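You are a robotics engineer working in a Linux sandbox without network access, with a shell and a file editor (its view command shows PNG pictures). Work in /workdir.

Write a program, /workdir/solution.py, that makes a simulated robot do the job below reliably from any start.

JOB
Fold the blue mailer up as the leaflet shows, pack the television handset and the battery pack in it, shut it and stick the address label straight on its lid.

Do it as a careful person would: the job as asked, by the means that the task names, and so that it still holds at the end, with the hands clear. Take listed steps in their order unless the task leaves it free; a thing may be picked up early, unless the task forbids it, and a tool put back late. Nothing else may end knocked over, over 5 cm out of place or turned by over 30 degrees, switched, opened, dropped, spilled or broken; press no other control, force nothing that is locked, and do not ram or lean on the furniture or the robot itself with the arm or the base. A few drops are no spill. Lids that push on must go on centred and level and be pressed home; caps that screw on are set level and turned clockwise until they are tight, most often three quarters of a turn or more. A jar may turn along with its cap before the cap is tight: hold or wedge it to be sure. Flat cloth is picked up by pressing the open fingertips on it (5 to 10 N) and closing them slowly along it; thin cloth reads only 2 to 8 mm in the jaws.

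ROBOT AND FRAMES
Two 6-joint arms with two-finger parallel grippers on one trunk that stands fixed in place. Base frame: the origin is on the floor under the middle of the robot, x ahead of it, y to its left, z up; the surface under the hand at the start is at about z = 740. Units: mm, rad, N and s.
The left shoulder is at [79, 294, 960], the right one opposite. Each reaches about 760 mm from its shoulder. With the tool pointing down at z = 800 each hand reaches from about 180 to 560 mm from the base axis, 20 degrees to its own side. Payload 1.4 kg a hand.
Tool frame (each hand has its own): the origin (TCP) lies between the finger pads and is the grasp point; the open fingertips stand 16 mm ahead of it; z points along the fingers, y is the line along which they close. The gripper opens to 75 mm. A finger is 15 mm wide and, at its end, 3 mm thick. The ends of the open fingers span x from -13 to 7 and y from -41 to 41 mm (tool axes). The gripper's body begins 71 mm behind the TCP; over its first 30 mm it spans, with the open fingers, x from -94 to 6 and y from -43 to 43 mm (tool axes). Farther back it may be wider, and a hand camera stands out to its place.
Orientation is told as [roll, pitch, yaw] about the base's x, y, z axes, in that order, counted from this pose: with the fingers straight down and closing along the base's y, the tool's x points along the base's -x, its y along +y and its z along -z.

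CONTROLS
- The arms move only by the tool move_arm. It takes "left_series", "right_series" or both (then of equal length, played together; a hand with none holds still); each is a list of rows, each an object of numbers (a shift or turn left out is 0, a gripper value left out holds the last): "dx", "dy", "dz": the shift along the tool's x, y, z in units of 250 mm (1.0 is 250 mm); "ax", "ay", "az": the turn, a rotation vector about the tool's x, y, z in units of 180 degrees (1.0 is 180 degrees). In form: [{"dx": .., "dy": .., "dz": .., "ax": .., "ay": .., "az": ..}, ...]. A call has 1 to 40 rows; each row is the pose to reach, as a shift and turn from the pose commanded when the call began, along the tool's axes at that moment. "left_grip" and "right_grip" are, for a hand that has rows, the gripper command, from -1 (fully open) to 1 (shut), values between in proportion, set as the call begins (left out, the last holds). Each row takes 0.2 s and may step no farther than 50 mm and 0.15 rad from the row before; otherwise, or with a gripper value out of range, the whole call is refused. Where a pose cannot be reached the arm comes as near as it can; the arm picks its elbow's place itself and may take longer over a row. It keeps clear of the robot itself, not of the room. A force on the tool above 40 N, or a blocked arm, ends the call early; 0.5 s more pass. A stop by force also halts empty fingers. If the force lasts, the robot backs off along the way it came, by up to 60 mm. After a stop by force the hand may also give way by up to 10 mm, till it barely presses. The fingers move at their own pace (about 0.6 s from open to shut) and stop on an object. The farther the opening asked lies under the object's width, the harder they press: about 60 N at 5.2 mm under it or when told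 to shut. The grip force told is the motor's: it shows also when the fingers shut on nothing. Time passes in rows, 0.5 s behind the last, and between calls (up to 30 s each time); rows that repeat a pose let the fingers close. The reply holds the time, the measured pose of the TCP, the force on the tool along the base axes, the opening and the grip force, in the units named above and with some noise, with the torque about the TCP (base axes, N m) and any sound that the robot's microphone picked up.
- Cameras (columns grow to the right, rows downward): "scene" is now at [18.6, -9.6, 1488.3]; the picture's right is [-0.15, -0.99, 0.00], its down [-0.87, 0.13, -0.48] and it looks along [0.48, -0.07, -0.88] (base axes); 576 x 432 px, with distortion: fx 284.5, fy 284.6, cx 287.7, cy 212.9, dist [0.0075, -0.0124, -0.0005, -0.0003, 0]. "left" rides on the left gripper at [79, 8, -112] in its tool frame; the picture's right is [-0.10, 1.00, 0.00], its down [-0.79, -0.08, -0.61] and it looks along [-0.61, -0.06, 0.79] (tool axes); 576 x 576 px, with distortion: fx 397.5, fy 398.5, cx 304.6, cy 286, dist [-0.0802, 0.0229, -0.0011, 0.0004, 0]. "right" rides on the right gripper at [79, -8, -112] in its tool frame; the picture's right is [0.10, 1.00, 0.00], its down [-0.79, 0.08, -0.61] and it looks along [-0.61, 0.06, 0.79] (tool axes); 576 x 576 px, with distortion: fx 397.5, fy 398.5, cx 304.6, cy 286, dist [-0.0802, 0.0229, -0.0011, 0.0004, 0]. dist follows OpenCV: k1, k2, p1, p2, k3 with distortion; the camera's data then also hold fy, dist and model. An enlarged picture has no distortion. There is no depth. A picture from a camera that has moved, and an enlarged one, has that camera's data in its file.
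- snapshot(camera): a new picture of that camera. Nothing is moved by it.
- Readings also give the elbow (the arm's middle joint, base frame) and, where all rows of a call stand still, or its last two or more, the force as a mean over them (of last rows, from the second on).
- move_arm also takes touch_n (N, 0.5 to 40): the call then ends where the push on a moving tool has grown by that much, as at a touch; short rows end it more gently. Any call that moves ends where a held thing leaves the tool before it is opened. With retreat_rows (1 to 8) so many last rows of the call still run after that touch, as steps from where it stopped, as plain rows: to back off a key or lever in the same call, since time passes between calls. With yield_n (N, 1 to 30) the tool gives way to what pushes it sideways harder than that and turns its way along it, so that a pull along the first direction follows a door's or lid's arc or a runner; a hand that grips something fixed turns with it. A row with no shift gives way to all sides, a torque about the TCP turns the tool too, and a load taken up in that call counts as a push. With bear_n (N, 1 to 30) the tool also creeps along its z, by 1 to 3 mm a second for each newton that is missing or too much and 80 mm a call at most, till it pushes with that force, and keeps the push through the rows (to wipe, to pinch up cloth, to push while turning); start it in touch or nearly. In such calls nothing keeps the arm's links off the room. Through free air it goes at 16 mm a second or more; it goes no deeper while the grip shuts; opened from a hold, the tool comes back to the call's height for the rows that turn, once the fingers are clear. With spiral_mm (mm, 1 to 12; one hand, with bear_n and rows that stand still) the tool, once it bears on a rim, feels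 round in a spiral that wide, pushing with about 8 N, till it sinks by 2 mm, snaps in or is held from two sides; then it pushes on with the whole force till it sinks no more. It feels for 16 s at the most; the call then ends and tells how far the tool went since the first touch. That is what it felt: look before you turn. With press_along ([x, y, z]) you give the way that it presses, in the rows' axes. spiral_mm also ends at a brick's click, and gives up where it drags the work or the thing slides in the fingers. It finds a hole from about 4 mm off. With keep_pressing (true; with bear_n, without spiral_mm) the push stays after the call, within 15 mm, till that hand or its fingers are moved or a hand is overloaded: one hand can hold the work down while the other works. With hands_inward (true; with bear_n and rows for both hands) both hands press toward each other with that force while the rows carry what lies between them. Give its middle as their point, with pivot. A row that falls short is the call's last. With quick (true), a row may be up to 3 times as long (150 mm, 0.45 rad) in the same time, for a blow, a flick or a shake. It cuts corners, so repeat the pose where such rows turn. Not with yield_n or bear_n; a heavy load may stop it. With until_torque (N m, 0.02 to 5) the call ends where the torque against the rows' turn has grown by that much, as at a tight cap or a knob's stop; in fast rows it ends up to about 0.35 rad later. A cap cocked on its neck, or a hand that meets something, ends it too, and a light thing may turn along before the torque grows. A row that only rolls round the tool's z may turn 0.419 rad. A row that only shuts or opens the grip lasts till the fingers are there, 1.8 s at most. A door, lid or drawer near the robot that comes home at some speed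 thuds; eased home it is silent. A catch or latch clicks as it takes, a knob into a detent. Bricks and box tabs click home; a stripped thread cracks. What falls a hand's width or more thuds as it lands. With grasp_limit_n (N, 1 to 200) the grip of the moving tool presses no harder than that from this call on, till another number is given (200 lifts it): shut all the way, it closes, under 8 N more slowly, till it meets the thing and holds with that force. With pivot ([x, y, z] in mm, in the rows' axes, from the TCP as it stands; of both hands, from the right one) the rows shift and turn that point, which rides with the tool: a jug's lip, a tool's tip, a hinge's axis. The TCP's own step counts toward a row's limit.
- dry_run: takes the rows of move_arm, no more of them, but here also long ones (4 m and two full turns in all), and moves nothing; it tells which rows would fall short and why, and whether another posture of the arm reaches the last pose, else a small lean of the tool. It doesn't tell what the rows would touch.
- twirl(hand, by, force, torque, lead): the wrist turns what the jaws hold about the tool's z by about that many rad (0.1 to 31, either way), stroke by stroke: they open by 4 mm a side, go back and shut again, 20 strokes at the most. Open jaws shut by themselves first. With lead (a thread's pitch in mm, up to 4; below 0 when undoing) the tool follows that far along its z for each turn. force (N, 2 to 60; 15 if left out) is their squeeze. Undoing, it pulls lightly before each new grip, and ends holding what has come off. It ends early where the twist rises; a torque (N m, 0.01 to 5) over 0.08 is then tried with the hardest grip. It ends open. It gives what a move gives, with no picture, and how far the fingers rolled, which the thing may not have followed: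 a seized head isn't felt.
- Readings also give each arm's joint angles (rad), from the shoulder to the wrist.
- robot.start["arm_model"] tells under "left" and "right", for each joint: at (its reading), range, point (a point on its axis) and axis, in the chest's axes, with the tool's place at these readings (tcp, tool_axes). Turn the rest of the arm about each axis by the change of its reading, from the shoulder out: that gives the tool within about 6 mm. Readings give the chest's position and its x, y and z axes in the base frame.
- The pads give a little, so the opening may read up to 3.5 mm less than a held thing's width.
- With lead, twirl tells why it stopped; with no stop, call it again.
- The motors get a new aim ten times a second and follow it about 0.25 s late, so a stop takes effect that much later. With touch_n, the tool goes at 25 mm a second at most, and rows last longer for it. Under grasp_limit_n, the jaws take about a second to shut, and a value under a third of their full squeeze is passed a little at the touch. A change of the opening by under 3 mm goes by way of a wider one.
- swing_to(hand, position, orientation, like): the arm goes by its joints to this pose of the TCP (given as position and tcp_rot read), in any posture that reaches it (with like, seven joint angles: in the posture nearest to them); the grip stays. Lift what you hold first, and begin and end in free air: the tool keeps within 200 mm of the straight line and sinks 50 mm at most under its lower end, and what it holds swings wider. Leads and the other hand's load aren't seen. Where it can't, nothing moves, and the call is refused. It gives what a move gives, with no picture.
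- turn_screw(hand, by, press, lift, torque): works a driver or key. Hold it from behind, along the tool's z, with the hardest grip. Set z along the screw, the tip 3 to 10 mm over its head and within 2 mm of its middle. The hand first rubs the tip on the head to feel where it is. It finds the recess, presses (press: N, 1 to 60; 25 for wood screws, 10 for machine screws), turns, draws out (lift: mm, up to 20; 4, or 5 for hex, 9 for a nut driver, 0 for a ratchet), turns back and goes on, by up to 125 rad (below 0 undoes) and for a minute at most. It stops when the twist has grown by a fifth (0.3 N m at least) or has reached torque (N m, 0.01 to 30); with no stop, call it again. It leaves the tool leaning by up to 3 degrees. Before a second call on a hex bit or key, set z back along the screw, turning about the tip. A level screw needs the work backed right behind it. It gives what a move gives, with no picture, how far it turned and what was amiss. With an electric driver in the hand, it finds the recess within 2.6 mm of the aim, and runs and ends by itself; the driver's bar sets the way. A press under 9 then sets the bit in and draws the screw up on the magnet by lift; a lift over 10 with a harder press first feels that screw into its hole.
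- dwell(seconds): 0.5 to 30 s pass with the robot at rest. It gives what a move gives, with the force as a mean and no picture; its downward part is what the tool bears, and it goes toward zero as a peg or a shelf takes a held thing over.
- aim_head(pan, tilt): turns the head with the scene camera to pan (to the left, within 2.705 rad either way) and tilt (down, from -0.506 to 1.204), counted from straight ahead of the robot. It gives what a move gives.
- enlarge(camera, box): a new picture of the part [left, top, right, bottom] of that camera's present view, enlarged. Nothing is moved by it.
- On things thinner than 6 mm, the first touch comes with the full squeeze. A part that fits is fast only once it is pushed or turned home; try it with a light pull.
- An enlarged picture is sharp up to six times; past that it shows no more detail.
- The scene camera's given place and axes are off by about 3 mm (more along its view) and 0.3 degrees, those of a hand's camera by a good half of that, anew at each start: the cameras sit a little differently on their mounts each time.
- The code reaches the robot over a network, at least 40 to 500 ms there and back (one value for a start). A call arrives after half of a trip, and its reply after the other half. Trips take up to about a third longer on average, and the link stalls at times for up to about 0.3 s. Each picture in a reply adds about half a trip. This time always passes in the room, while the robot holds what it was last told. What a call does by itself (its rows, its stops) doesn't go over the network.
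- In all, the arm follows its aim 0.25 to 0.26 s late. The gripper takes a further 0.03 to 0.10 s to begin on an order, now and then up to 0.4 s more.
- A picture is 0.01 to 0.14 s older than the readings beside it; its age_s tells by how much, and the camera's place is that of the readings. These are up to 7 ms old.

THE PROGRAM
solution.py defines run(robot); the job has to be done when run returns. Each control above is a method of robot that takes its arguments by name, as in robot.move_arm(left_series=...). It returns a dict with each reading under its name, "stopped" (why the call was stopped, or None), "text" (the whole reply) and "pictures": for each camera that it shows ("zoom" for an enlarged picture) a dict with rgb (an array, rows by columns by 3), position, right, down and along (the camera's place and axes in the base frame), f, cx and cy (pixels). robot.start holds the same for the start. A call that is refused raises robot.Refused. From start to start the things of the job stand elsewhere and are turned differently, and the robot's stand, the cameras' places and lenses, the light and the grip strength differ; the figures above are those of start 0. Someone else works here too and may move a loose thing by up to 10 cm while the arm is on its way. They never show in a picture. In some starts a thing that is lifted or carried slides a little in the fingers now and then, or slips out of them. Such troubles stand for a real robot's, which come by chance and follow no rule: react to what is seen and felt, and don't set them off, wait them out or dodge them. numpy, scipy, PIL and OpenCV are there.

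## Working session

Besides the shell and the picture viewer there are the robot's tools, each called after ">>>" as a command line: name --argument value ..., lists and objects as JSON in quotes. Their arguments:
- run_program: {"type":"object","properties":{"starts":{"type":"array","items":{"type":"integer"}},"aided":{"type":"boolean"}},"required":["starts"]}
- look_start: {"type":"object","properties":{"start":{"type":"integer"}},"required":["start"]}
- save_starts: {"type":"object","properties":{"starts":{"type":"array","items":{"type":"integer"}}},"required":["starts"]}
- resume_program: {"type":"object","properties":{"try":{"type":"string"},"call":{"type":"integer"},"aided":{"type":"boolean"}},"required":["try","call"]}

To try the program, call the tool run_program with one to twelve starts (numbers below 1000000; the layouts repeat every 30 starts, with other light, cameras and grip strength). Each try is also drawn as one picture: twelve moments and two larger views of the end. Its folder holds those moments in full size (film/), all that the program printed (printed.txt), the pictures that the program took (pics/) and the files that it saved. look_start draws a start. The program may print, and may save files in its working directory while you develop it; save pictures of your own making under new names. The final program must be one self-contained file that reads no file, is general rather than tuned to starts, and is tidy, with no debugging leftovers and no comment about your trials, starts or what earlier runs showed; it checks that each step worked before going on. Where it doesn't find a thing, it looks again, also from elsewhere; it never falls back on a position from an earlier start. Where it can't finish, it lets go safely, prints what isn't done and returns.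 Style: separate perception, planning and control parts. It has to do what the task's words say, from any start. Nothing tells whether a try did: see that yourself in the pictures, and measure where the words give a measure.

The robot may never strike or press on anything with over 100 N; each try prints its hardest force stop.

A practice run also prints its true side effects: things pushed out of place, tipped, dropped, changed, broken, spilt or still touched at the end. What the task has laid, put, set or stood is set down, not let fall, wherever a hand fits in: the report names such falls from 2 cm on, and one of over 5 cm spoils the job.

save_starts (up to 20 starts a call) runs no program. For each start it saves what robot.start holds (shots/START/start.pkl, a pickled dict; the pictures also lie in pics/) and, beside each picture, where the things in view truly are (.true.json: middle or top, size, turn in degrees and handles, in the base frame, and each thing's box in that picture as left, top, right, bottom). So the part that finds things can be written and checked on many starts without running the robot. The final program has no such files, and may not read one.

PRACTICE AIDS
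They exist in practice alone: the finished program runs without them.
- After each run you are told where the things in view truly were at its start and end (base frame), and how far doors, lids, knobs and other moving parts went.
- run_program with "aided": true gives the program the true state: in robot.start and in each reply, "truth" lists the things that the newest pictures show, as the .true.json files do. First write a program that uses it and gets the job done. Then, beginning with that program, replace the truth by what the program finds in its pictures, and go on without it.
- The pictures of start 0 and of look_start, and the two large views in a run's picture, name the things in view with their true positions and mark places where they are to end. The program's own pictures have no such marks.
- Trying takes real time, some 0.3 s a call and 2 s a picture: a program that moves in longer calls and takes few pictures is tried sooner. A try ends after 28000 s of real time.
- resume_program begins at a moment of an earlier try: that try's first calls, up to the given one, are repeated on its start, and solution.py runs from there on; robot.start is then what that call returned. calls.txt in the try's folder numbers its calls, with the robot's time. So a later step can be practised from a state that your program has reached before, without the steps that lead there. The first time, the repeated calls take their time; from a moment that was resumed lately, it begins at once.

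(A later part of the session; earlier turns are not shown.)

```bash
cd /workdir && wc -l src/*.py dev/*.py && cat src/a_geometry.py src/c_planning.py
```

```text
   198 src/a_geometry.py
   263 src/b_perception.py
   137 src/b_things.py
   214 src/c_planning.py
   210 src/d_control.py
   108 src/e_job.py
   135 src/f_walls.py
    12 dev/a1.py
    39 dev/a2.py
    29 dev/a3.py
    20 dev/a4.py
    13 dev/a5.py
     9 dev/aided.py
    25 dev/blank.py
     8 dev/build.py
    55 dev/clear.py
    92 dev/ctl.py
    84 dev/dev.py
    19 dev/e1.py
    44 dev/e10.py
    32 dev/e11.py
    23 dev/e12.py
    17 dev/e2.py
    20 dev/e3.py
    26 dev/e4.py
    27 dev/e5.py
    25 dev/e6.py
    24 dev/e7.py
    22 dev/e8.py
    23 dev/e9.py
    22 dev/h.py
    25 dev/kin.py
    88 dev/lib.py
    11 dev/r1.py
    14 dev/r2.py
    12 dev/r3.py
    15 dev/sheet.py
   167 dev/sim.py
    19 dev/util.py
  2326 total
"""Fold the blue mailer, pack the handset and the battery pack, shut it and label it.

Lengths are in mm, forces in N and angles in degrees unless a name says otherwise.
The mailer's frame has u along its long side (to the right when the lid points away
from the robot), v toward the lid and w up from the table.
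"""
from collections import namedtuple
from copy import copy
from dataclasses import dataclass, field, replace

import cv2
import numpy as np
from scipy import ndimage, sparse
from scipy.optimize import least_squares
from scipy.sparse.csgraph import dijkstra
from scipy.spatial.transform import Rotation


class Setback(Exception):
    """A step did not work; it may be tried again."""


# ======================================================================================
# Geometry: frames, the mailer's panels and the arms
# ======================================================================================

TABLE = 740.0
CARD = 2.2
LEFT, RIGHT = -1, 1
SIDES = (RIGHT, LEFT)
HAND_NAME = {LEFT: "left", RIGHT: "right"}
U, V, UP = np.eye(3)
TOOL_DOWN = np.diag([-1.0, 1.0, -1.0])


def vec(*values):
    return np.array(values, float)


def unit(v):
    return v / np.linalg.norm(v, axis=-1, keepdims=True)


def rotation(rotvec):
    """Rotation matrix of a rotation vector in rad."""
    angle = np.sqrt(np.dot(rotvec, rotvec))
    if angle < 1e-12:
        return np.eye(3)
    x, y, z = np.asarray(rotvec) / angle
    cross = np.array([[0, -z, y], [z, 0, -x], [-y, x, 0]])
    return np.eye(3) + np.sin(angle) * cross + (1 - np.cos(angle)) * cross @ cross


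def rotvec(matrix):
    return Rotation.from_matrix(matrix).as_rotvec()


def turn(axis, degrees):
    return rotation(np.radians(degrees) * axis)


def cos(degrees):
    return np.cos(np.radians(degrees))


def sin(degrees):
    return np.sin(np.radians(degrees))


def wrap(degrees, period=360.0):
    return (degrees + period / 2) % period - period / 2


@dataclass
class Place:
    """Where a thing lies on the table."""
    x: float
    y: float
    yaw: float

    @property
    def axes(self):
        return turn(UP, self.yaw)

    @property
    def origin(self):
        return vec(self.x, self.y, TABLE)

    def world(self, points):
        return np.asarray(points, float) @ self.axes.T + self.origin

    def local(self, points):
        return (points - self.origin) @ self.axes

    def distance(self, other):
        return np.hypot(self.x - other.x, self.y - other.y)


Panel = namedtuple("Panel", "parent hinge axis outline")


def _panels():
    """The blank's panels, parents first, with their outlines as it lies flat."""
    panels = {}

    def add(name, parent, hinge, axis, outline):
        flat = np.array([(u, v, CARD / 2) for u, v in outline], float)
        if np.cross(flat, np.roll(flat, -1, 0))[:, 2].sum() < 0:
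            flat = flat[::-1]
        panels[name] = Panel(parent, vec(*hinge, CARD / 2), axis, flat)

    def across(half):
        return half + [(-u, v) for u, v in half[::-1]]

    def along(side, half):
        return [(side * u, v) for u, v in half + [(u, -v) for u, v in half[::-1]]]

    add("base", None, (0, 0), U, across([(98.3, -54), (98.3, 54)]))
    add("front", "base", (0, -54), -U, across([(95, -54), (95, -114.5), (10.3, -114.5)]))
    add("back", "base", (0, 54), U, across([(95, 54), (95, 115.2)]))
    add("lid", "back", (0, 115.2), U, across([(87, 115.2), (87, 220)]))
    corner = [(62 + 20 * cos(a), 253.3 + 20 * sin(a)) for a in (0, 30, 60, 90)]
    add("flap", "lid", (0, 220), U, across([(82, 220)] + corner))
    ear = [(95, 56.8), (141.5, 56.8), (144.2, 59.5), (144.2, 97), (119.5, 110.5), (95, 112.3)]
    wing = [(87, 117.3), (97, 119.5), (107, 124.5), (117, 133), (126, 143.5), (133, 153.5),
            (138.5, 163), (138.5, 194), (87, 211.5)]
    for s in SIDES:
        add(("front ear", s), "front", (95 * s, 0), -s * V, [(s * u, -v) for u, v in ear])
        add(("back ear", s), "back", (95 * s, 0), -s * V, [(s * u, v) for u, v in ear])
        add(("wing", s), "lid", (87 * s, 0), -s * V, [(s * u, v) for u, v in wing])
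        add(("outer", s), "base", (98.3 * s, 0), -s * V, along(s, [(98.3, 55), (159.3, 55)]))
        add(("top", s), ("outer", s), (159.3 * s, 0), -s * V, along(s, [(159.3, 52), (166, 51.6)]))
        add(("inner", s), ("top", s), (166 * s, 0), -s * V, along(s, [(166, 51.6), (224.5, 48.3)]))
    return panels


PANELS = _panels()


def panel_frames(angles):
    """For each panel the rotation and shift that take its flat points to the folded ones."""
    frames = {"base": (np.eye(3), np.zeros(3))}
    for name, panel in PANELS.items():
        if panel.parent is not None:
            axes, shift = frames[panel.parent]
            fold = turn(panel.axis, angles.get(name, 0.0))
            frames[name] = axes @ fold, shift + axes @ (panel.hinge - fold @ panel.hinge)
    return frames


def folded(angles, name, point):
    """Where a point (u, v, w) of the flat blank, on the given panel, is after folding."""
    axes, shift = panel_frames(angles)[name]
    return axes @ np.asarray(point, float) + shift


class Arm:
    """Kinematics of one arm's six moving joints (rad), from the robot's own model."""
    MOVING = [0, 1, 3, 4, 5, 6]

    def __init__(self, model, chest):
        self.home = np.array(model["at"])[self.MOVING]
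        self.low, self.high = np.array(model["range"])[self.MOVING].T
        self.points = np.array(model["point"])[self.MOVING] + chest
        self.axes = unit(np.array(model["axis"])[self.MOVING])
        self.tcp = np.array(model["tcp"]) + chest
        self.tool = Rotation.from_matrix(np.array(model["tool_axes"]).T).as_matrix()

    def chain(self, q):
        """The TCP, the tool's axes, and a point on each joint's axis with that axis."""
        total, shift, points, axes = np.eye(3), np.zeros(3), [], []
        for point, axis, angle in zip(self.points, self.axes, q - self.home):
            points.append(total @ point + shift)
            axes.append(total @ axis)
            step = rotation(axis * angle)
            shift = shift + total @ (point - step @ point)
            total = total @ step
        return total @ self.tcp + shift, total @ self.tool, np.array(points), np.array(axes)

    def pose(self, q):
        return self.chain(q)[:2]

    def jacobian(self, q, at):
        tcp, tool, points, axes = self.chain(q)
        return np.vstack([np.cross(axes, tcp + tool @ at - points).T, axes.T])

    def solve(self, tcp, tool, q):
        """The joint angles near q that reach a pose, and what is left of the error."""
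        weights = vec(1, 1, 1, 200, 200, 200)
        for _ in range(40):
            now, now_tool, points, axes = self.chain(q)
            error = np.r_[tcp - now, rotvec(tool @ now_tool.T)] * weights
            if np.abs(error).max() < 0.03:
                break
            jacobian = np.vstack([np.cross(axes, now - points).T, axes.T]) * weights[:, None]
            step = np.linalg.solve(jacobian.T @ jacobian + 25 * np.eye(6), jacobian.T @ error)
            q = np.clip(q + step * min(1, 0.5 / np.abs(step).max()), self.low, self.high)
        return q, np.abs(error).max()


# ======================================================================================
# Planning: where the fingers go to fold, pack and label
# ======================================================================================

TIP = vec(1, 0, 16)         # the end of the shut fingers in the tool's frame
OPEN = 75.0
CREASE = 2.3                # spring of a crease: N mm per rad and mm of its length
CREASE_STOP = 140.0         # the farthest a crease bends


@dataclass
class Way:
    """A pose of the tool, told by where its point `at` is, and the push it exerts there."""
    point: np.ndarray
    axes: np.ndarray
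    force: np.ndarray = field(default_factory=lambda: np.zeros(3))
    at: np.ndarray = field(default_factory=TIP.copy)
    rows: int = 1

    @property
    def tcp(self):
        return self.point - self.axes @ self.at

    def moved(self, shift=0.0, force=(0, 0, 0), rows=1):
        return Way(self.point + shift, self.axes, vec(*force), self.at, rows)

    def toward(self, other, share):
        point = self.tcp + self.axes @ other.at
        return Way(point + (other.point - point) * share,
                   self.axes @ rotation(rotvec(self.axes.T @ other.axes) * share),
                   self.force + (other.force - self.force) * share, other.at)


def tool(camera, lean=0.0, toward=None):
    """Tool axes with the camera on the given side and the fingers leaning `toward`."""
    camera = unit(camera)
    axes = np.column_stack([camera, np.cross(-UP, camera), -UP])
    return turn(unit(np.cross(-UP, camera if toward is None else toward)), lean) @ axes


def leading(axes, direction):
    """The point of the shut fingers' end that is foremost in a direction."""
    x, y, _ = direction @ axes
    return TIP + vec(7 * np.tanh(6 * x), 3 * np.tanh(6 * y), 0)


def crease_length(name):
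    panel = PANELS[name]
    on_hinge = np.abs((panel.outline - panel.hinge) @ np.cross(panel.axis, UP)) < 0.5
    return np.ptp(panel.outline[on_hinge] @ panel.axis)


def crease_moment(name, angle, rest):
    """What a crease pushes back with (N mm); beyond 12 degrees it partly yields."""
    rest = max(rest, 0.55 * (angle - 12))
    return CREASE * crease_length(name) * np.radians(max(angle - rest, 0))


@dataclass
class Mailer:
    place: Place
    angles: dict

    def way(self, point, axes, force=(0, 0, 0), at=TIP, rows=1):
        """A way given in the mailer's frame."""
        frame = self.place.axes
        return Way(self.place.world(point), frame @ axes, frame @ vec(*force), vec(*at), rows)

    def bent(self, changes):
        return Mailer(self.place, {**self.angles, **changes})

    def push(self, name, point, angle, axes, load=1.0, clear=0.0, at=None):
        """The fingers on the outside of a panel (`clear` mm off it), folding it to an angle."""
        panel = PANELS[name]
        frame, shift = panel_frames({**self.angles, name: angle})[name]
        flat = vec(*point, -clear)
        lever = abs((flat - panel.hinge) @ np.cross(panel.axis, UP))
        force = load * crease_moment(name, angle, self.angles[name]) / lever
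        normal = frame @ UP
        return self.way(frame @ flat + shift, axes, normal * force,
                        leading(axes, normal) if at is None else at)

    def push_edge(self, name, edge, angle, axes, at, thrust):
        """The fingers on a panel's free edge, thrusting it toward its crease as they raise it."""
        panel = PANELS[name]
        inward = panel_frames({**self.angles, name: angle})[name][0] @ np.cross(panel.axis, UP)
        way = self.push(name, edge, angle, axes, at=at)
        return way.moved(force=way.force + self.place.axes @ inward * thrust)


def heading(degrees):
    return vec(cos(degrees), sin(degrees), 0)


def between(first, last, step=14.0):
    """Even steps after the first value, up to the last."""
    return np.linspace(first, last, int(np.ceil(abs(last - first) / step)) + 1)[1:]


def holding(mailer, side, v=0.0):
    """A hand that holds the base down, leaning in from its own side."""
    return mailer.way((34 * side, v, CARD), turn(U, v / 6) @ tool(side * U, 33, -side * U))


def on_wing(mailer, wall, lid=0.0, load=1.0):
    """The left fingers shut on the left wing, holding the back wall and the lid at two angles."""
    wing = np.interp(wall, (0, 70), (48, 20))
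    frame, shift = panel_frames({"back": wall, "lid": lid, ("wing", LEFT): wing})["wing", LEFT]
    axes = frame @ turn(UP, -10) @ tool(-V, 90, U)
    tip = frame @ vec(-109, 176, CARD / 2) + shift
    moment = crease_moment("back", wall, 0) + 1
    force = (moment + crease_moment("lid", -lid, 0)) / 61
    line = folded({"back": wall}, "back", (tip[0], 54 + moment / force, CARD / 2))
    return mailer.way(line, axes, force * load * turn(U, wall) @ UP, TIP + (line - tip) @ axes)


def behind_front_wall(angle):
    """The axes of the left hand as it follows the front wall."""
    lean = np.interp(angle, (55, 110), (-4, 40))
    return turn(U, lean) @ tool(-U, np.interp(angle, (0, 55), (3, 15)), U)


def behind_ear(mailer, wall, side, angle, load=1.0, clear=0.0):
    """Shut fingers on the outside of an ear, some way below its upper edge."""
    back = 1 if wall == "back" else -1
    forward = np.interp(angle, (0, 90), (25, 6)) if wall == "back" else 0
    axes = turn(U, forward) @ tool(heading(-90 + 100 * side), 30, -side * U)
    return mailer.push((wall + " ear", side), (side * 130, back * 87), angle, axes, load, clear)


ROLL = ((6, 27), (25, 27), (50, 27), (72, 31), (88, 36), (92, 46), (92, 56), (92, 66), (92, 76))


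def rolling(mailer, side, outer, inner, gap):
    """The leading one of the open fingers on the inner wall, as a side wall is rolled over."""
    axes = tool(-V, 4, V)
    state = mailer.bent({("outer", side): outer, ("top", side): inner})
    normal = turn(-side * V, outer + 2 * inner) @ UP
    at = TIP + vec(0, side * (gap / 2 + 1.5 - 1.5 * np.tanh(5 * normal[0] * side)), 0)
    return state.push(("inner", side), (side * 204, -5), inner, axes, at=at)


def route(start, goal, hindrance, low, cell):
    """Places through which the flat blank slides to a goal over the least hindrance."""
    radius, yaws = int(310 / cell), goal.yaw + np.arange(0, 360, 10.0)
    padded = np.pad(hindrance.astype(np.float32), radius)
    x, y = (low[i] + cell * np.arange(hindrance.shape[i]) for i in range(2))
    rows, columns = (x > 245) & (x < 485), (y > -205) & (y < 155)
    toll = 1 + np.array([cv2.matchTemplate(padded, cv2.dilate(
        blank_mask(yaw, cell, radius), np.ones((3, 3))).astype(np.float32), cv2.TM_CCORR
    )[rows][:, columns] for yaw in yaws]).clip(0)
    nodes = np.stack(np.meshgrid(yaws, x[rows], y[columns], indexing="ij"), -1).reshape(-1, 3)
    index = np.arange(toll.size).reshape(toll.shape)
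    graph = sparse.csr_matrix((toll.size, toll.size))
    for step in list(np.ndindex(3, 3, 3))[:13]:
        step = np.array(step) - 1
        a, b = (grid[:, 1:-1, 1:-1].ravel() for grid in (index, np.roll(index, step, (0, 1, 2))))
        cost = np.linalg.norm(step * (2.5, 1, 1)) * (toll.ravel()[a] + toll.ravel()[b])
        graph += sparse.csr_matrix((cost, (a, b)), graph.shape)
    inner = index[:, 1:-1, 1:-1].ravel()
    first, last = (inner[(np.abs(wrap(nodes[inner, 0] - p.yaw))
                          + np.abs(nodes[inner, 1:] - (p.x, p.y)).sum(1)).argmin()]
                   for p in (start, goal))
    toward, path = dijkstra(graph, False, last, True)[1], [first]
    while path[-1] != last:
        path.append(toward[path[-1]])
    places = [start] + [Place(*nodes[i, [1, 2, 0]]) for i in path[2:-1:2]] + [goal]
    turns = np.unwrap([place.yaw for place in places], period=360)
    return [replace(place, yaw=yaw) for place, yaw in zip(places, turns)]


def dragging(side, spot):
    """The axes of a hand that presses on a spot: it leans away from the other and from afar."""
    far = np.interp(spot[0], (270, 450), (-0.3, 1))
    return tool(-side * V, 16 + 8 * max(far, 0), unit(side * V + far * U))


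def drag_points(path):
    """Two points of the blank that stay side by side and within reach along a path."""
    middle = Place(max(p.x for p in path), path[0].y, (path[0].yaw + path[-1].yaw) / 2)
    nearer = np.clip(middle.x - 420, 0, 35)
    inside = cv2.erode(blank_mask(0, 1.0, 300), np.ones((27, 27)))
    points = {}
    for side in SIDES:
        trials = [middle.axes.T @ vec(-nearer, -y * side, CARD) for y in range(135, 60, -5)]
        points[side] = next((p for p in trials if inside[int(p[0]) + 300, int(p[1]) + 300]),
                            trials[-1])
    return points


def viewing(point, target):
    """A way at a point from which the hand's camera has the target in view."""
    away = (point - target) * (1, 1, 0) - vec(90, 0, 0)
    pitch = np.degrees(np.arctan2(np.linalg.norm(away), point[2] - target[2] + 128))
    return Way(point, tool(away, np.clip(pitch - 38, 0, 25), -unit(away)))


def first_stations(place):
    """Pairs of poses from which both hands see the blank, wherever it lies."""
    return [{side: viewing(vec(x, -y * side, TABLE + height), place.world(V * 60))
             for side in SIDES} for x, y, height in ((390, 230, 130), (300, 130, 120), (250, 240, 190))]


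def working_stations(mailer):
    """Pairs of poses like those of the folding, from which the hands see the blank."""
    def poses(side):
        out = side * U
        return [mailer.way((150 * side, 0, 110), tool(out - 0.2 * V, 10, -out)),
                mailer.way((130 * side, -20, 120), tool(-0.8 * out - 0.6 * V, 35)),
                mailer.way((100 * side, -60, 110), tool(-V, 40, -out)),
                mailer.way((110 * side, -90, 120), tool(0.5 * out - V, 20, V - 0.5 * out))]
    return [dict(zip(SIDES, pair)) for pair in zip(*map(poses, SIDES))]
```

```bash
cd /workdir && cat src/d_control.py src/e_job.py
```

```text
# ======================================================================================
# Control: the two hands
# ======================================================================================

STIFFNESS = vec(80, 80, 80, 10, 10, 10) * 1000      # of the joints, N mm / rad
FRICTION = vec(350, 1050, 950, 70, 70, 70)          # of the joints, N mm

TRUNK = vec(153, 851)                               # front and top of the trunk's plate
HULL = np.array([(87, 0, -122, 32), (0, 0, 0, 26), (0, 0, -40, 45), (-44, 0, -110, 50),
                 (-44, 0, -166, 50)] + [(x, y, -80, 29) for x in (-81, -5) for y in (-50, 50)])

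Row = namedtuple("Row", "tcp axes goal drift way")


def apart(a, b):
    """Distance and angle (rad) between two poses."""
    return np.linalg.norm(a.tcp - b.tcp), np.linalg.norm(rotvec(a.axes.T @ b.axes))


def trunk_gap(tcp, axes):
    """The room between the trunk and balls that enclose the hand."""
    out = (tcp + HULL[:, :3] @ axes.T)[:, ::2] - TRUNK
    return (np.linalg.norm(out.clip(0), axis=1) + out.max(1).clip(None, 0) - HULL[:, 3]).min()


class Hand:
    """One arm: what it reads, how far off that reading is, and what it was last told."""

    def __init__(self, side, start):
        self.side, self.name = side, HAND_NAME[side]
        self.arm = Arm(start["arm_model"][self.name], vec(*start["chest position"]))
        self.offset = np.zeros(6)
        self.sag = np.zeros(6)
        self.astray = False
        self.read(start)
        self.resync()

    def read(self, reply):
        self.read_tcp = vec(*reply[self.name + "_position"])
        self.read_axes = (Rotation.from_euler("xyz", reply[self.name + "_tcp_rot"]).as_matrix()
                          @ TOOL_DOWN)
        joints = vec(*reply[self.name + "_joint angles"])[Arm.MOVING]
        self.joints = self.arm.solve(self.read_tcp, self.read_axes, joints)[0]
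        self.force = vec(*reply[self.name + "_wrist_force"])
        self.gap = reply[self.name + "_finger_gap"]

    def pose(self):
        return self.arm.pose(self.joints + self.offset)

    def point(self, at=TIP):
        tcp, axes = self.pose()
        return tcp + axes @ at

    @property
    def way(self):
        return self.told.way

    def resync(self):
        """After a stop the arm's aim is where it stands."""
        way = Way(self.point(), self.pose()[1])
        self.told = Row(self.read_tcp, self.read_axes, self.joints, np.zeros(6), way)

    def recalibrate(self, offset):
        self.offset = offset
        tcp, axes = self.arm.pose(self.told.goal + offset)
        self.told = self.told._replace(way=Way(tcp + axes @ TIP, axes))

    def learn_sag(self):
        self.sag = np.clip(self.sag + 0.6 * (self.told.goal - self.joints), -0.03, 0.03)

    def plan(self, ways):
        """Commands that make the soft joints follow the ways and push as they say."""
        goal, drift, rows = self.told.goal, self.told.drift, []
        low, high = self.arm.low + 0.02, self.arm.high - 0.02
        for way in ways:
            true, error = self.arm.solve(way.tcp, way.axes, goal + self.offset)
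            if error > 6:
                raise Setback(f"the {self.name} hand does not reach {way.point.round()}")
            drift = np.clip(drift + (true - self.offset - goal) / 0.004, -1, 1)
            goal = true - self.offset
            torque = self.arm.jacobian(true, way.at)[:3].T @ way.force + FRICTION * drift
            command = goal + self.sag + torque / STIFFNESS
            if error > 1 or (command < low).any() or (command > high).any():  # DEV
                log("LIMIT", self.name, way.point, round(error, 1), np.degrees(command))  # DEV
            rows.append(Row(*self.arm.pose(np.clip(command, low, high)), goal, drift, way))
            if trunk_gap(*rows[-1][:2]) < 0: log("TRUNK", self.name, way.point, round(trunk_gap(*rows[-1][:2])))  # DEV
        return rows

    def series(self, rows):
        tcp, axes = self.told.tcp, self.told.axes
        steps = [np.r_[axes.T @ (row.tcp - tcp) / 250, rotvec(axes.T @ row.axes) / np.pi]
                 for row in rows]
        return [dict(zip(("dx", "dy", "dz", "ax", "ay", "az"), step.tolist())) for step in steps]


class Body:
    """Moves both hands along ways given in the base frame."""

    def __init__(self, robot):
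        self.robot = robot
        self.hands = {side: Hand(side, robot.start) for side in SIDES}
        self.sounds = ""

    def call(self, name, **arguments):
        reply = getattr(self.robot, name)(**arguments)
        if "left_position" in reply:
            for hand in self.hands.values():
                hand.read(reply)
            self.sounds += reply["text"]
        trace(self, name, reply)  # DEV
        return reply

    def wait(self, seconds):
        self.call("dwell", seconds=seconds)

    def go(self, ways, gaps=None, step=30.0, free=False, **options):
        """Play the ways of one or both hands together; `free` says that they end in free air."""
        gaps = gaps or {}
        ways = {**{side: [self.hands[side].way] for side in gaps}, **ways}
        rows = self._rows(self._interpolated(ways, step))
        grips = {HAND_NAME[side] + "_grip": 1 - 2 * gap / OPEN for side, gap in gaps.items()}
        for first in range(0, len(next(iter(rows.values()))), 40):
            part = {side: rows[side][first:first + 40] for side in rows}
            series = {HAND_NAME[s] + "_series": self.hands[s].series(part[s]) for s in part}
            reply = self.call("move_arm", **series, **grips, **options)
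            for side in part:
                self.hands[side].told = part[side][-1]
            if reply["stopped"]:
                for hand in self.hands.values():
                    hand.resync()
                raise Setback(f"the move was stopped: {reply['stopped']}")
            for side in part:
                if f"{HAND_NAME[side]} hand out of reach" in reply["text"]:
                    self.hands[side].astray = True
        if free:
            for side in rows:
                self.settle(self.hands[side])

    def settle(self, hand):
        """In free air: restore the arm's aim if a row fell short, else learn how it sags."""
        if hand.astray:
            angles = Rotation.from_matrix(hand.told.axes @ TOOL_DOWN).as_euler("xyz")
            try:
                self.call("swing_to", hand=hand.name, position=hand.told.tcp.tolist(),
                          orientation=angles.tolist(), like=np.insert(hand.joints, 2, 0).tolist())
            except self.robot.Refused as refusal:
                raise Setback(f"the {hand.name} hand does not reach its place") from refusal
            hand.astray = False
        else:
            hand.learn_sag()

    def _interpolated(self, ways, step):
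        legs = max(map(len, ways.values()))
        tracks = {side: [self.hands[side].way] + track + track[-1:] * (legs - len(track))
                  for side, track in ways.items()}
        fine = {side: [] for side in ways}
        for leg in range(legs):
            pairs = {side: track[leg:leg + 2] for side, track in tracks.items()}
            count = 1
            for a, b in pairs.values():
                shift, angle = apart(a, b)
                count = max(count, b.rows if b is not a else 1, shift / step, angle / 0.12,
                            np.linalg.norm(a.force - b.force) / 5)
            count = int(np.ceil(count))
            for side, (a, b) in pairs.items():
                fine[side] += [a.toward(b, (i + 1) / count) for i in range(count)]
        return fine

    def _rows(self, ways):
        plans = {side: self.hands[side].plan(track) for side, track in ways.items()}
        rows = {side: [self.hands[side].told] for side in plans}
        for targets in zip(*plans.values()):
            strides = [apart(rows[side][-1], row) for side, row in zip(plans, targets)]
            count = int(np.ceil(max(max(shift / 48, angle / 0.145, 1) for shift, angle in strides)))
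            for side, row in zip(plans, targets):
                last = rows[side][-1]
                twist = rotvec(last.axes.T @ row.axes)
                rows[side] += [row._replace(tcp=last.tcp + (row.tcp - last.tcp) * share,
                                            axes=last.axes @ rotation(twist * share))
                               for share in np.arange(1, count + 1) / count]
        return {side: track[1:] + track[-1:] for side, track in rows.items()}


class Eyes:
    """Takes pictures, with the cameras' poses corrected."""

    def __init__(self, body):
        self.body = body
        pictures = body.robot.start["pictures"]
        self.calibration = Calibration(body.hands, pictures)
        self.overview = Picture(pictures["scene"])

    def scene(self, points=None):
        """The head's view, enlarged to the given points."""
        if points is None:
            data = self.body.call("snapshot", camera="scene")["pictures"]["scene"]
            self.overview = Picture(data)
        else:
            pixels, size = self.overview.project(points), self.overview.size
            low = np.clip(pixels.min(0) - 10, 0, size - 40)
            high = np.clip(pixels.max(0) + 10, low + 40, size)
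            box = np.r_[low, high].round().astype(int).tolist()
            data = self.body.call("enlarge", camera="scene", box=box)["pictures"]["zoom"]
        return self.calibration.picture(Calibration.SCENE, data)

    def hand(self, side):
        name = HAND_NAME[side]
        return self.calibration.picture(side, self.body.call("snapshot", camera=name)["pictures"][name])


# ======================================================================================
# The job
# ======================================================================================

class Job:
    def __init__(self, robot):
        self.body = Body(robot)
        self.hands = self.body.hands
        self.go = self.body.go
        self.eyes = Eyes(self.body)
        self.mailer = None

    # ---- moves that all steps share ----

    @staticmethod
    def parking(side):
        return Way(vec(250, -330 * side, 985), TOOL_DOWN)

    def park(self, sides=SIDES, gaps=None):
        self.go({side: [self.parking(side)] for side in sides}, gaps, step=45, free=True)

    def overhead(self, side, way, height=110.0):
        """A way above another one, drawn in toward the shoulder to stay within reach."""
        rise = max(TABLE + height - way.point[2], 0)
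        inward = unit((self.parking(side).point - way.point) * (1, 1, 0))
        return way.moved(UP * rise + inward * max(rise - 60, 0) * 0.6)

    def reach(self, ways, gaps=None):
        """Bring hands from above to ways that lie in free air."""
        tracks = {side: [self.overhead(side, way), self.overhead(side, way, 75), way]
                  for side, way in ways.items()}
        self.go(tracks, gaps, step=45, free=True)

    def bear(self, ways, force):
        """Set the fingers down softly from just above their ways and press."""
        self.go({side: [way.moved(UP * 3, rows=2), way.moved(force=-UP * 2, rows=4),
                        way.moved(force=-UP * 5, rows=2), way.moved(force=-UP * force)]
                 for side, way in ways.items()})

    def lift_off(self, sides, height=50.0):
        """Take the load off the fingers where they stand, and raise them."""
        tracks = {}
        for side in sides:
            way = self.hands[side].way
            way = replace(way, point=self.hands[side].point(way.at))
            tracks[side] = [way.moved(force=UP * way.force[2] / 2), way.moved(UP * 4, rows=2),
                            way.moved(UP * height)]
        self.go(tracks)

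    def hold(self, side, way, force=18.0, against=0.0):
        """Press the card down with one hand, braced against the other's push."""
        self.bear({side: way}, force)
        self.go({side: [way.moved(force=-UP * force - against)]})

    def pry(self, side, name, edge, axes, thrust, angle, at=None):
        """Press on the edge of a panel that lies (nearly) flat and raise it by friction."""
        mailer, inward = self.mailer, np.cross(PANELS[name].axis, UP)
        at = leading(axes(0), inward) if at is None else at
        rest = max(mailer.angles[name], 0)
        overlap = min(folded({name: rest}, name, (*edge, 0))[2], 6)

        def way(degrees, rows=1):
            on_edge = mailer.push_edge(name, edge, degrees, axes(degrees), at, thrust)
            return on_edge.moved(-UP * overlap, on_edge.force, rows)

        start, inward = way(rest), mailer.place.axes @ inward
        outside = start.moved(inward * -9)
        self.reach({side: outside.moved(UP * 14)})
        if overlap < 6:
            self.bear({side: outside}, 4)
            self.go({side: [start.moved(force=start.force + 3 * (inward - UP), rows=6)]})
        else:
            self.go({side: [outside]})
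        self.go({side: [way(rest, 4), way(rest + 7, 5)]
                 + [way(a) for a in between(rest + 7, max(angle, rest + 8), 7)]})

    # ---- finding the blank and calibrating the hands ----

    def find_blank(self):
        """The flat blank's place and the picture that shows it."""
        coarse = match_blank(self.eyes.scene())
        if coarse is None:
            raise Setback("the flat blank is not in view")
        picture = self.eyes.scene(coarse.world(RIM_POINTS))
        place = fit_blank(picture, coarse)
        if place is None:
            raise Setback("the blank's outline does not fit")
        self.mailer = Mailer(place, dict.fromkeys(PANELS, 0.0))
        DEV["place"] = place  # DEV
        return picture

    def calibrate(self, stations):
        pictures, place = [], self.mailer.place
        for ways in stations:
            self.go({side: [way] for side, way in ways.items()}, step=45, free=True)
            pictures += [(side, self.eyes.hand(side)) for side in ways]
        self.park()
        pictures.append((Calibration.SCENE, self.eyes.scene(place.world(RIM_POINTS))))
        after = fit_blank(pictures[-1][1], place)
        if after is None or after.distance(place) > 3 or abs(after.yaw - place.yaw) > 1:
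            raise Setback("the blank was moved during the calibration")
        calibration = self.eyes.calibration
        counts = calibration.learn(after, pictures)
        self.mailer.place = Place(*calibration.places[-1])
        if min(counts[side] for side in SIDES) < 2:
            raise Setback("a hand's camera did not see enough of the blank")
```

```bash
cd /workdir && cat src/f_walls.py dev/dev.py dev/aided.py dev/r2.py /tmp/t4.py
```

```text
    # ---- sliding the blank ----

    def slide(self, path, points):
        """Press both hands on the card and take it through the places of a path."""
        tracks = {}
        for side, point in points.items():
            spots = [place.world(point) for place in path]
            drags = [6 * step / max(np.linalg.norm(step), 8) for step in np.diff(spots, axis=0)]
            tracks[side] = [Way(spot, dragging(side, spot), drag - 10 * UP)
                            for spot, drag in zip(spots, [np.zeros(3)] + drags)]
        self.reach({side: track[0].moved(UP * 14) for side, track in tracks.items()},
                   dict.fromkeys(SIDES, 0))
        self.bear({side: track[0] for side, track in tracks.items()}, 10)
        self.go({side: track[1:] for side, track in tracks.items()}, step=18)
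        for _ in range(2):
            lags = {side: (track[-1].point - self.hands[side].point()) * (1, 1, 0)
                    for side, track in tracks.items()}
            if max(map(np.linalg.norm, lags.values())) < 5:
                break
            self.go({side: [self.hands[side].way.moved(0.8 * lag, self.hands[side].way.force, 2)]
                     for side, lag in lags.items()})
        self.lift_off(SIDES)

    def square_up(self, goal, hindrance):
        """Slide and turn the flat blank to the place where it is folded."""
        for _ in range(8):
            place = self.mailer.place
            if place.distance(goal) < 12 and abs(wrap(place.yaw - goal.yaw)) < 4:
                return
            path = route(place, goal, *hindrance)
            beyond = [abs(p.yaw - place.yaw) > 52 for p in path] + [True]
            path = path[:beyond.index(True)]
            self.slide(path, drag_points(path))
            self.park()
            self.find_blank()
        raise Setback("the blank does not follow the hands")

    # ---- the back wall ----

    def open_wing(self):
        mailer, wing = self.mailer, ("wing", LEFT)
        holder = mailer.way((70, 170, CARD), tool(-V, 22, unit(V - U)))
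        self.reach({RIGHT: holder.moved(UP * 14)}, dict.fromkeys(SIDES, 0))
        self.bear({RIGHT: holder}, 15)
        self.pry(LEFT, wing, (-138.5, 174), lambda _: turn(V, 4) @ tool(-V, 6, V), 7, 55)
        way, out = self.hands[LEFT].way, -mailer.place.axes @ U
        self.go({LEFT: [way.moved(out * 6 - UP * 6), way.moved(out * 34 - UP * 20)]})
        self.lift_off(SIDES)

    def fold_back_wall(self, shift):
        """Take the wall over by the lid's wing, and move the blank `shift` ahead on the way."""
        mailer, gap = self.mailer, 42
        holder = mailer.way((-15, -32, CARD), tool(U, 16, heading(160)))
        grip = on_wing(mailer, 0)
        low = [replace(grip, point=mailer.place.world((u, 178, w)), at=TIP + vec(0, gap / 2 + 3, 0))
               for u, w in ((-156, 12), (-152, 3), (-118, 3))]
        self.reach({RIGHT: holder.moved(UP * 14), LEFT: low[0]}, {LEFT: gap, RIGHT: 0})
        self.bear({RIGHT: holder}, 16)
        self.go({LEFT: low[1:]}, step=9)
        self.go({LEFT: [grip.moved(rows=5)]}, {LEFT: 0})
        held = self.hands[RIGHT].point()
        walls = between(0, 84, 10)
        shifts = np.interp(walls, (30, 84), (0, shift))
        drags = np.interp(walls, (20, 40, 74, 84), (0, 5, 5, 4)) * (shift > 0)
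        self.go({LEFT: [on_wing(mailer, wall).moved(U * s, on_wing(mailer, wall).force)
                        for wall, s in zip(walls, shifts)],
                 RIGHT: [holder.moved(U * s, U * drag - UP * 16) for s, drag in zip(shifts, drags)]},
                step=12)
        slid = self.hands[RIGHT].point() - held
        mailer.place = Place(mailer.place.x + slid[0], mailer.place.y + slid[1], mailer.place.yaw)
        DEV["place"] = mailer.place  # DEV
        holder = mailer.way((-15, -32, CARD), tool(U, 22, heading(130)), V * 4 - UP * 18)
        self.go({RIGHT: [holder],
                 LEFT: [on_wing(mailer, wall, 84 - wall) for wall in between(84, 148)]}, step=15)
        self.body.wait(12)
        free = on_wing(mailer, 84, -33, 0)
        self.go({LEFT: [on_wing(mailer, 112, -48, 0.5), free]}, step=15)
        self.go({}, {LEFT: 30})
        self.go({LEFT: [free.moved(-50 * free.axes @ UP)]})
        self.lift_off(SIDES)

    # ---- the front wall and the ears ----

    def fold_front_wall(self):
        mailer = self.mailer
        holder = holding(mailer, RIGHT, 17)
        self.reach({RIGHT: holder.moved(UP * 14)}, dict.fromkeys(SIDES, 0))
        self.hold(RIGHT, holder, 20, mailer.place.axes @ V * 4)
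        self.pry(LEFT, "front", (-35, -114.5), behind_front_wall, 9, 55)

        def way(angle, load=1.0):
            return mailer.push("front", (-35, -101), angle, behind_front_wall(angle), load)

        self.go({LEFT: [way(a) for a in between(60, 148)]}, step=15)
        self.body.wait(12)
        self.go({LEFT: [way(112, 0.4), way(80, 0), way(60, 0)]}, step=15)
        self.lift_off(SIDES, 70)

    def fold_ears(self, side, walls):
        mailer = self.mailer
        holder = holding(mailer, -side)
        self.reach({-side: holder.moved(UP * 14)}, dict.fromkeys(SIDES, 0))
        self.bear({-side: holder}, 16)
        for wall in walls:
            rest = mailer.angles[wall + " ear", side]
            self.reach({side: behind_ear(mailer, wall, side, rest, 0, 10)})
            self.go({side: [behind_ear(mailer, wall, side, a) for a in between(rest, 150)]}, step=12)
            self.body.wait(12)
            self.go({side: [behind_ear(mailer, wall, side, a, 0) for a in (125, 100, 75)]}, step=15)
            self.lift_off([side], 45)
        self.lift_off([-side], 70)

    # ---- the side walls ----

    def roll_side_wall(self, side):
        mailer, gap = self.mailer, 52
        holder = holding(mailer, -side)
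        self.reach({-side: holder.moved(UP * 14)}, {side: gap, -side: 0})
        self.hold(-side, holder, 16, mailer.place.axes @ U * -3 * side)
        axes = turn(V, -4 * side) @ tool(-V, 4, V)
        self.pry(side, ("top", side), (side * 224.5, 0), lambda _: axes, 4.5, 52,
                 TIP + vec(0, side * (gap / 2 + 3), 0))
        self.go({side: [rolling(mailer, side, *angles, gap) for angles in ROLL[:6]]}, step=12)
        DEV.get("hook", lambda *_: 0)("over")  # DEV
        tool_axes = tool(-V, 4, V)
        for width, height in ((52, 56), (48, 44), (40, 34), (28, 27), (16, 24)):
            way = mailer.way((side * (102 - width / 2), -5, height), tool_axes, -UP * 3, rows=2)
            self.go({side: [way]}, {side: width})
        DEV.get("hook", lambda *_: 0)("near")  # DEV
        way = mailer.way((side * 95, -5, 24), tool_axes, rows=6)
        self.go({side: [way]}, {side: 3})
        DEV.get("hook", lambda *_: 0)("pinched")  # DEV
        self.go({}, {side: 24})
        self.lift_off(SIDES, 70)


# ---- development helpers (never part of the final file) ----
import os, pickle, time
np.set_printoptions(precision=1, suppress=True, linewidth=200)
TRUTHNAME = {'front': 'front wall', 'back': 'back wall', 'lid': 'lid', 'flap': 'tuck flap'}
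SHORT = {'front': 'F', 'back': 'B', 'lid': 'L', 'flap': 'T'}
for s_, w_ in ((1, 'right'), (-1, 'left')):
    for k_, t_, a_ in (('front ear', 'front ear', 'fe'), ('back ear', 'back ear', 'be'), ('wing', 'lid wing', 'w'), ('outer', 'outer wall', 'o'), ('top', 'wall top', 't'), ('inner', 'inner wall', 'i')):
        TRUTHNAME[k_, s_] = w_ + ' ' + t_; SHORT[k_, s_] = w_[0].upper() + a_
DEV = {'n': 0, 'truth': {}, 'file': None, 'place': None, 'tag': '', 'echo': False}
def log(*a):
    line = ' '.join(str(x) for x in a)
    if DEV['echo']: print(line); return
    if DEV['file'] is None: DEV['file'] = open('log.txt', 'w')
    DEV['file'].write(line + '\n'); DEV['file'].flush()
def take_truth(reply):
    for t in reply.get('truth') or []: DEV['truth'][t['name']] = t
def true_angles():
    return {k: DEV['truth'].get('blue mailer ' + n, {'now': 0.0})['now'] for k, n in TRUTHNAME.items()}
def true_place(name='blue mailer'):
    t = DEV['truth'][name]; return Place(t['centre'][0], t['centre'][1], t['yaw'])
def angle_text(A): return ' '.join(f'{SHORT[k]}={a:.0f}' for k, a in A.items() if abs(a) > 1.5)
def truth_text():
    if 'blue mailer' not in DEV['truth']: return ''
    p = true_place(); return f"box({p.x:.0f},{p.y:.0f},{p.yaw:.0f},t{DEV['truth']['blue mailer'].get('tilt')}) " + angle_text(true_angles())
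def trace(body, name, reply):
    import sys
    DEV['n'] += 1; take_truth(reply)
    f = sys._getframe(2); names = []
    while f and len(names) < 2:
        if f.f_code.co_name not in ('go', 'call', 'wait', '<lambda>', '<listcomp>', '<dictcomp>', 'move'): names.append(f.f_code.co_name)
        f = f.f_back
    o = f"[{DEV['n']}] {'<'.join(names)}"
    if 'left_position' in reply:
        P = DEV['place'] or Place(0, 0, 0); o += f" t={reply['t']:.0f}"
        for h in body.hands.values():
            if np.linalg.norm(h.read_tcp - getattr(h, 'logged', 0)) > 1.5 or abs(h.gap - getattr(h, 'lgap', 0)) > 1.5:
                o += f" |{h.name[0]}{P.local(h.point()).round().astype(int)} F{(h.force @ P.axes).round().astype(int)} g{h.gap:.0f}"; h.logged = h.read_tcp; h.lgap = h.gap
        for line in reply['text'].split('\n'):
            if line and not line.startswith(('t:', 'left_', 'right_', 'chest', 'head', 'left joints', 'right joints', 'stops so far')): o += '\n      > ' + line[:200]
    if type(body.robot).__name__ == 'Sim': o += ' ' + truth_text() + '   ' + body.robot.contacts()
    elif reply.get('truth'): o += ' ' + truth_text()
    if not (DEV.get('quiet') and any(q in names[0] for q in DEV['quiet'])): log(o.rstrip())
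def guarded(f):
    def run(robot):
        import traceback
        t0 = time.time(); take_truth(robot.start)
        try: f(robot)
        except Exception as e: log(traceback.format_exc()); print('EXC', repr(e)[:150])
        log('real time', round(time.time() - t0))
    return run
def enc(x, memo):
    t = type(x)
    if t.__name__ in ('Thing',): return ('@thing', x.name)
    if isinstance(x, tuple) and hasattr(x, '_fields'): return ('@nt', t.__name__, [enc(v, memo) for v in x])
    if t in (list, tuple): return t(enc(v, memo) for v in x)
    if t is dict: return ('@dict', [(enc(k, memo), enc(v, memo)) for k, v in x.items()])
    if globals().get(t.__name__) is t and hasattr(x, '__dict__'):
        if id(x) in memo: return ('@ref', id(x))
        memo[id(x)] = 1
        return ('@obj', t.__name__, id(x), {k: enc(v, memo) for k, v in vars(x).items() if k not in ('robot', 'go') and not (t.__name__ == 'Picture' and k in ('rgb', 'blue', 'green', 'light'))})
    return x
def dec(x, memo):
    if type(x) is tuple and x and isinstance(x[0], str):
        if x[0] == '@thing': return [t for t in (HANDSET, BATTERY, LABEL, FEEDER) if t.name == x[1]][0]
        if x[0] == '@nt': return globals()[x[1]](*[dec(v, memo) for v in x[2]])
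        if x[0] == '@dict': return {dec(k, memo): dec(v, memo) for k, v in x[1]}
        if x[0] == '@ref': return memo[x[1]]
        if x[0] == '@obj':
            o = memo[x[2]] = object.__new__(globals()[x[1]]); o.__dict__.update({k: dec(v, memo) for k, v in x[3].items()}); return o
    if type(x) in (list, tuple): return type(x)(dec(v, memo) for v in x)
    return x
def checkpoint(job, name):
    if type(job.body.robot).__name__ == 'Sim': return
    job.body.wait(0.5); job.body.sounds = ''
    pickle.dump((enc(job, {}), DEV['n'], DEV['truth']), open(f'ck_{name}.pkl', 'wb')); log(f"=== checkpoint {name} at call {DEV['n']}"); print('ck', name, DEV['n'])
def restore(robot, run, name):
    import glob
    x, DEV['n'], DEV['truth'] = pickle.load(open(glob.glob(f'/workdir/runs/{run}*/ck_{name}.pkl')[0], 'rb'))
    job = dec(x, {}); job.body.robot = robot; job.go = job.body.go; DEV['place'] = job.mailer.place; take_truth(robot.start)
    for h in job.hands.values():
        before = h.read_tcp; h.read(robot.start); log('restored', h.name, h.read_tcp - before)
    return job
OFF7 = {RIGHT: np.radians([-0.39, 0.54, -0.61, 1.64, 0.94, 5.43]), LEFT: np.radians([1.61, -0.31, 1.52, -4.2, 2.5, 0.26])}
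def aided_look(self, camera='scene'):
    self.body.call('snapshot', camera=camera)
    self.mailer = Mailer(true_place(), true_angles()); DEV['place'] = self.mailer.place
Job.look = aided_look
def shot(j,tag='',cams=()):
    p=j.mailer.place; j.eyes.scene(p.world([(u,v,w) for u in(-260,260) for v in(-130,260) for w in(0,150)]))
    for s in cams: j.eyes.hand(s)
    t=true_place(); b=j.bias; j.mailer=Mailer(Place(t.x+b[0],t.y+b[1],t.yaw+b[2]),true_angles()); DEV['place']=j.mailer.place; log('##',tag,truth_text())
@guarded
def run(robot):
    j=restore(robot,'025','flat')
    for k in range(3):
        j.open_wing(); shot(j,'wing')
        if j.mailer.angles['wing',LEFT]>14: break
    else: return
    def hook():
        m=j.mailer
        for th,lam in ((88,-12),(88,-25),(100,-40),(112,-55)):
            DEV['lam']=lam; j.go({LEFT:[on_wing(m,th).moved(force=on_wing(m,th).force,rows=4)]}); j.eyes.hand(RIGHT); log(th,lam,j.hands[LEFT].point(j.hands[LEFT].way.at)-j.hands[LEFT].way.point)
        j.body.wait(3); j.eyes.scene(m.place.world([(u,v,w) for u in(-260,260) for v in(-130,260) for w in(0,150)])); DEV['lam']=-15
    DEV['hook']=hook
    j.lift_by_wing(); j.park(); shot(j,'lift')
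exec(open('/workdir/dev/h.py').read())
import sys
sim=Sim(Place(390,17,-90),[]); j=Job(sim); j.park(gaps={1:0,-1:0}); sim.rec=True
sim.set_angles({'back':84,'lid':-35,('wing',LEFT):22}); sim.run(.5,None); j.look()
DEV['quiet']+=('lift_off','hold')
j.fold_front_wall(); j.look(); keep(sim,j,'front')
for s in (LEFT,RIGHT): j.fold_ears(s,('front','back')); j.look()
keep(sim,j,'ears')
film(sim,n=12,eye=(-420,-250,330),at=(-40,0,50))
for s in (LEFT,RIGHT): j.roll_side_wall(s); j.look(); n0=sim.n
film(sim,n=16,eye=(-220,-450,300),at=(0,0,50),calls=(n0-26,n0-12))
```

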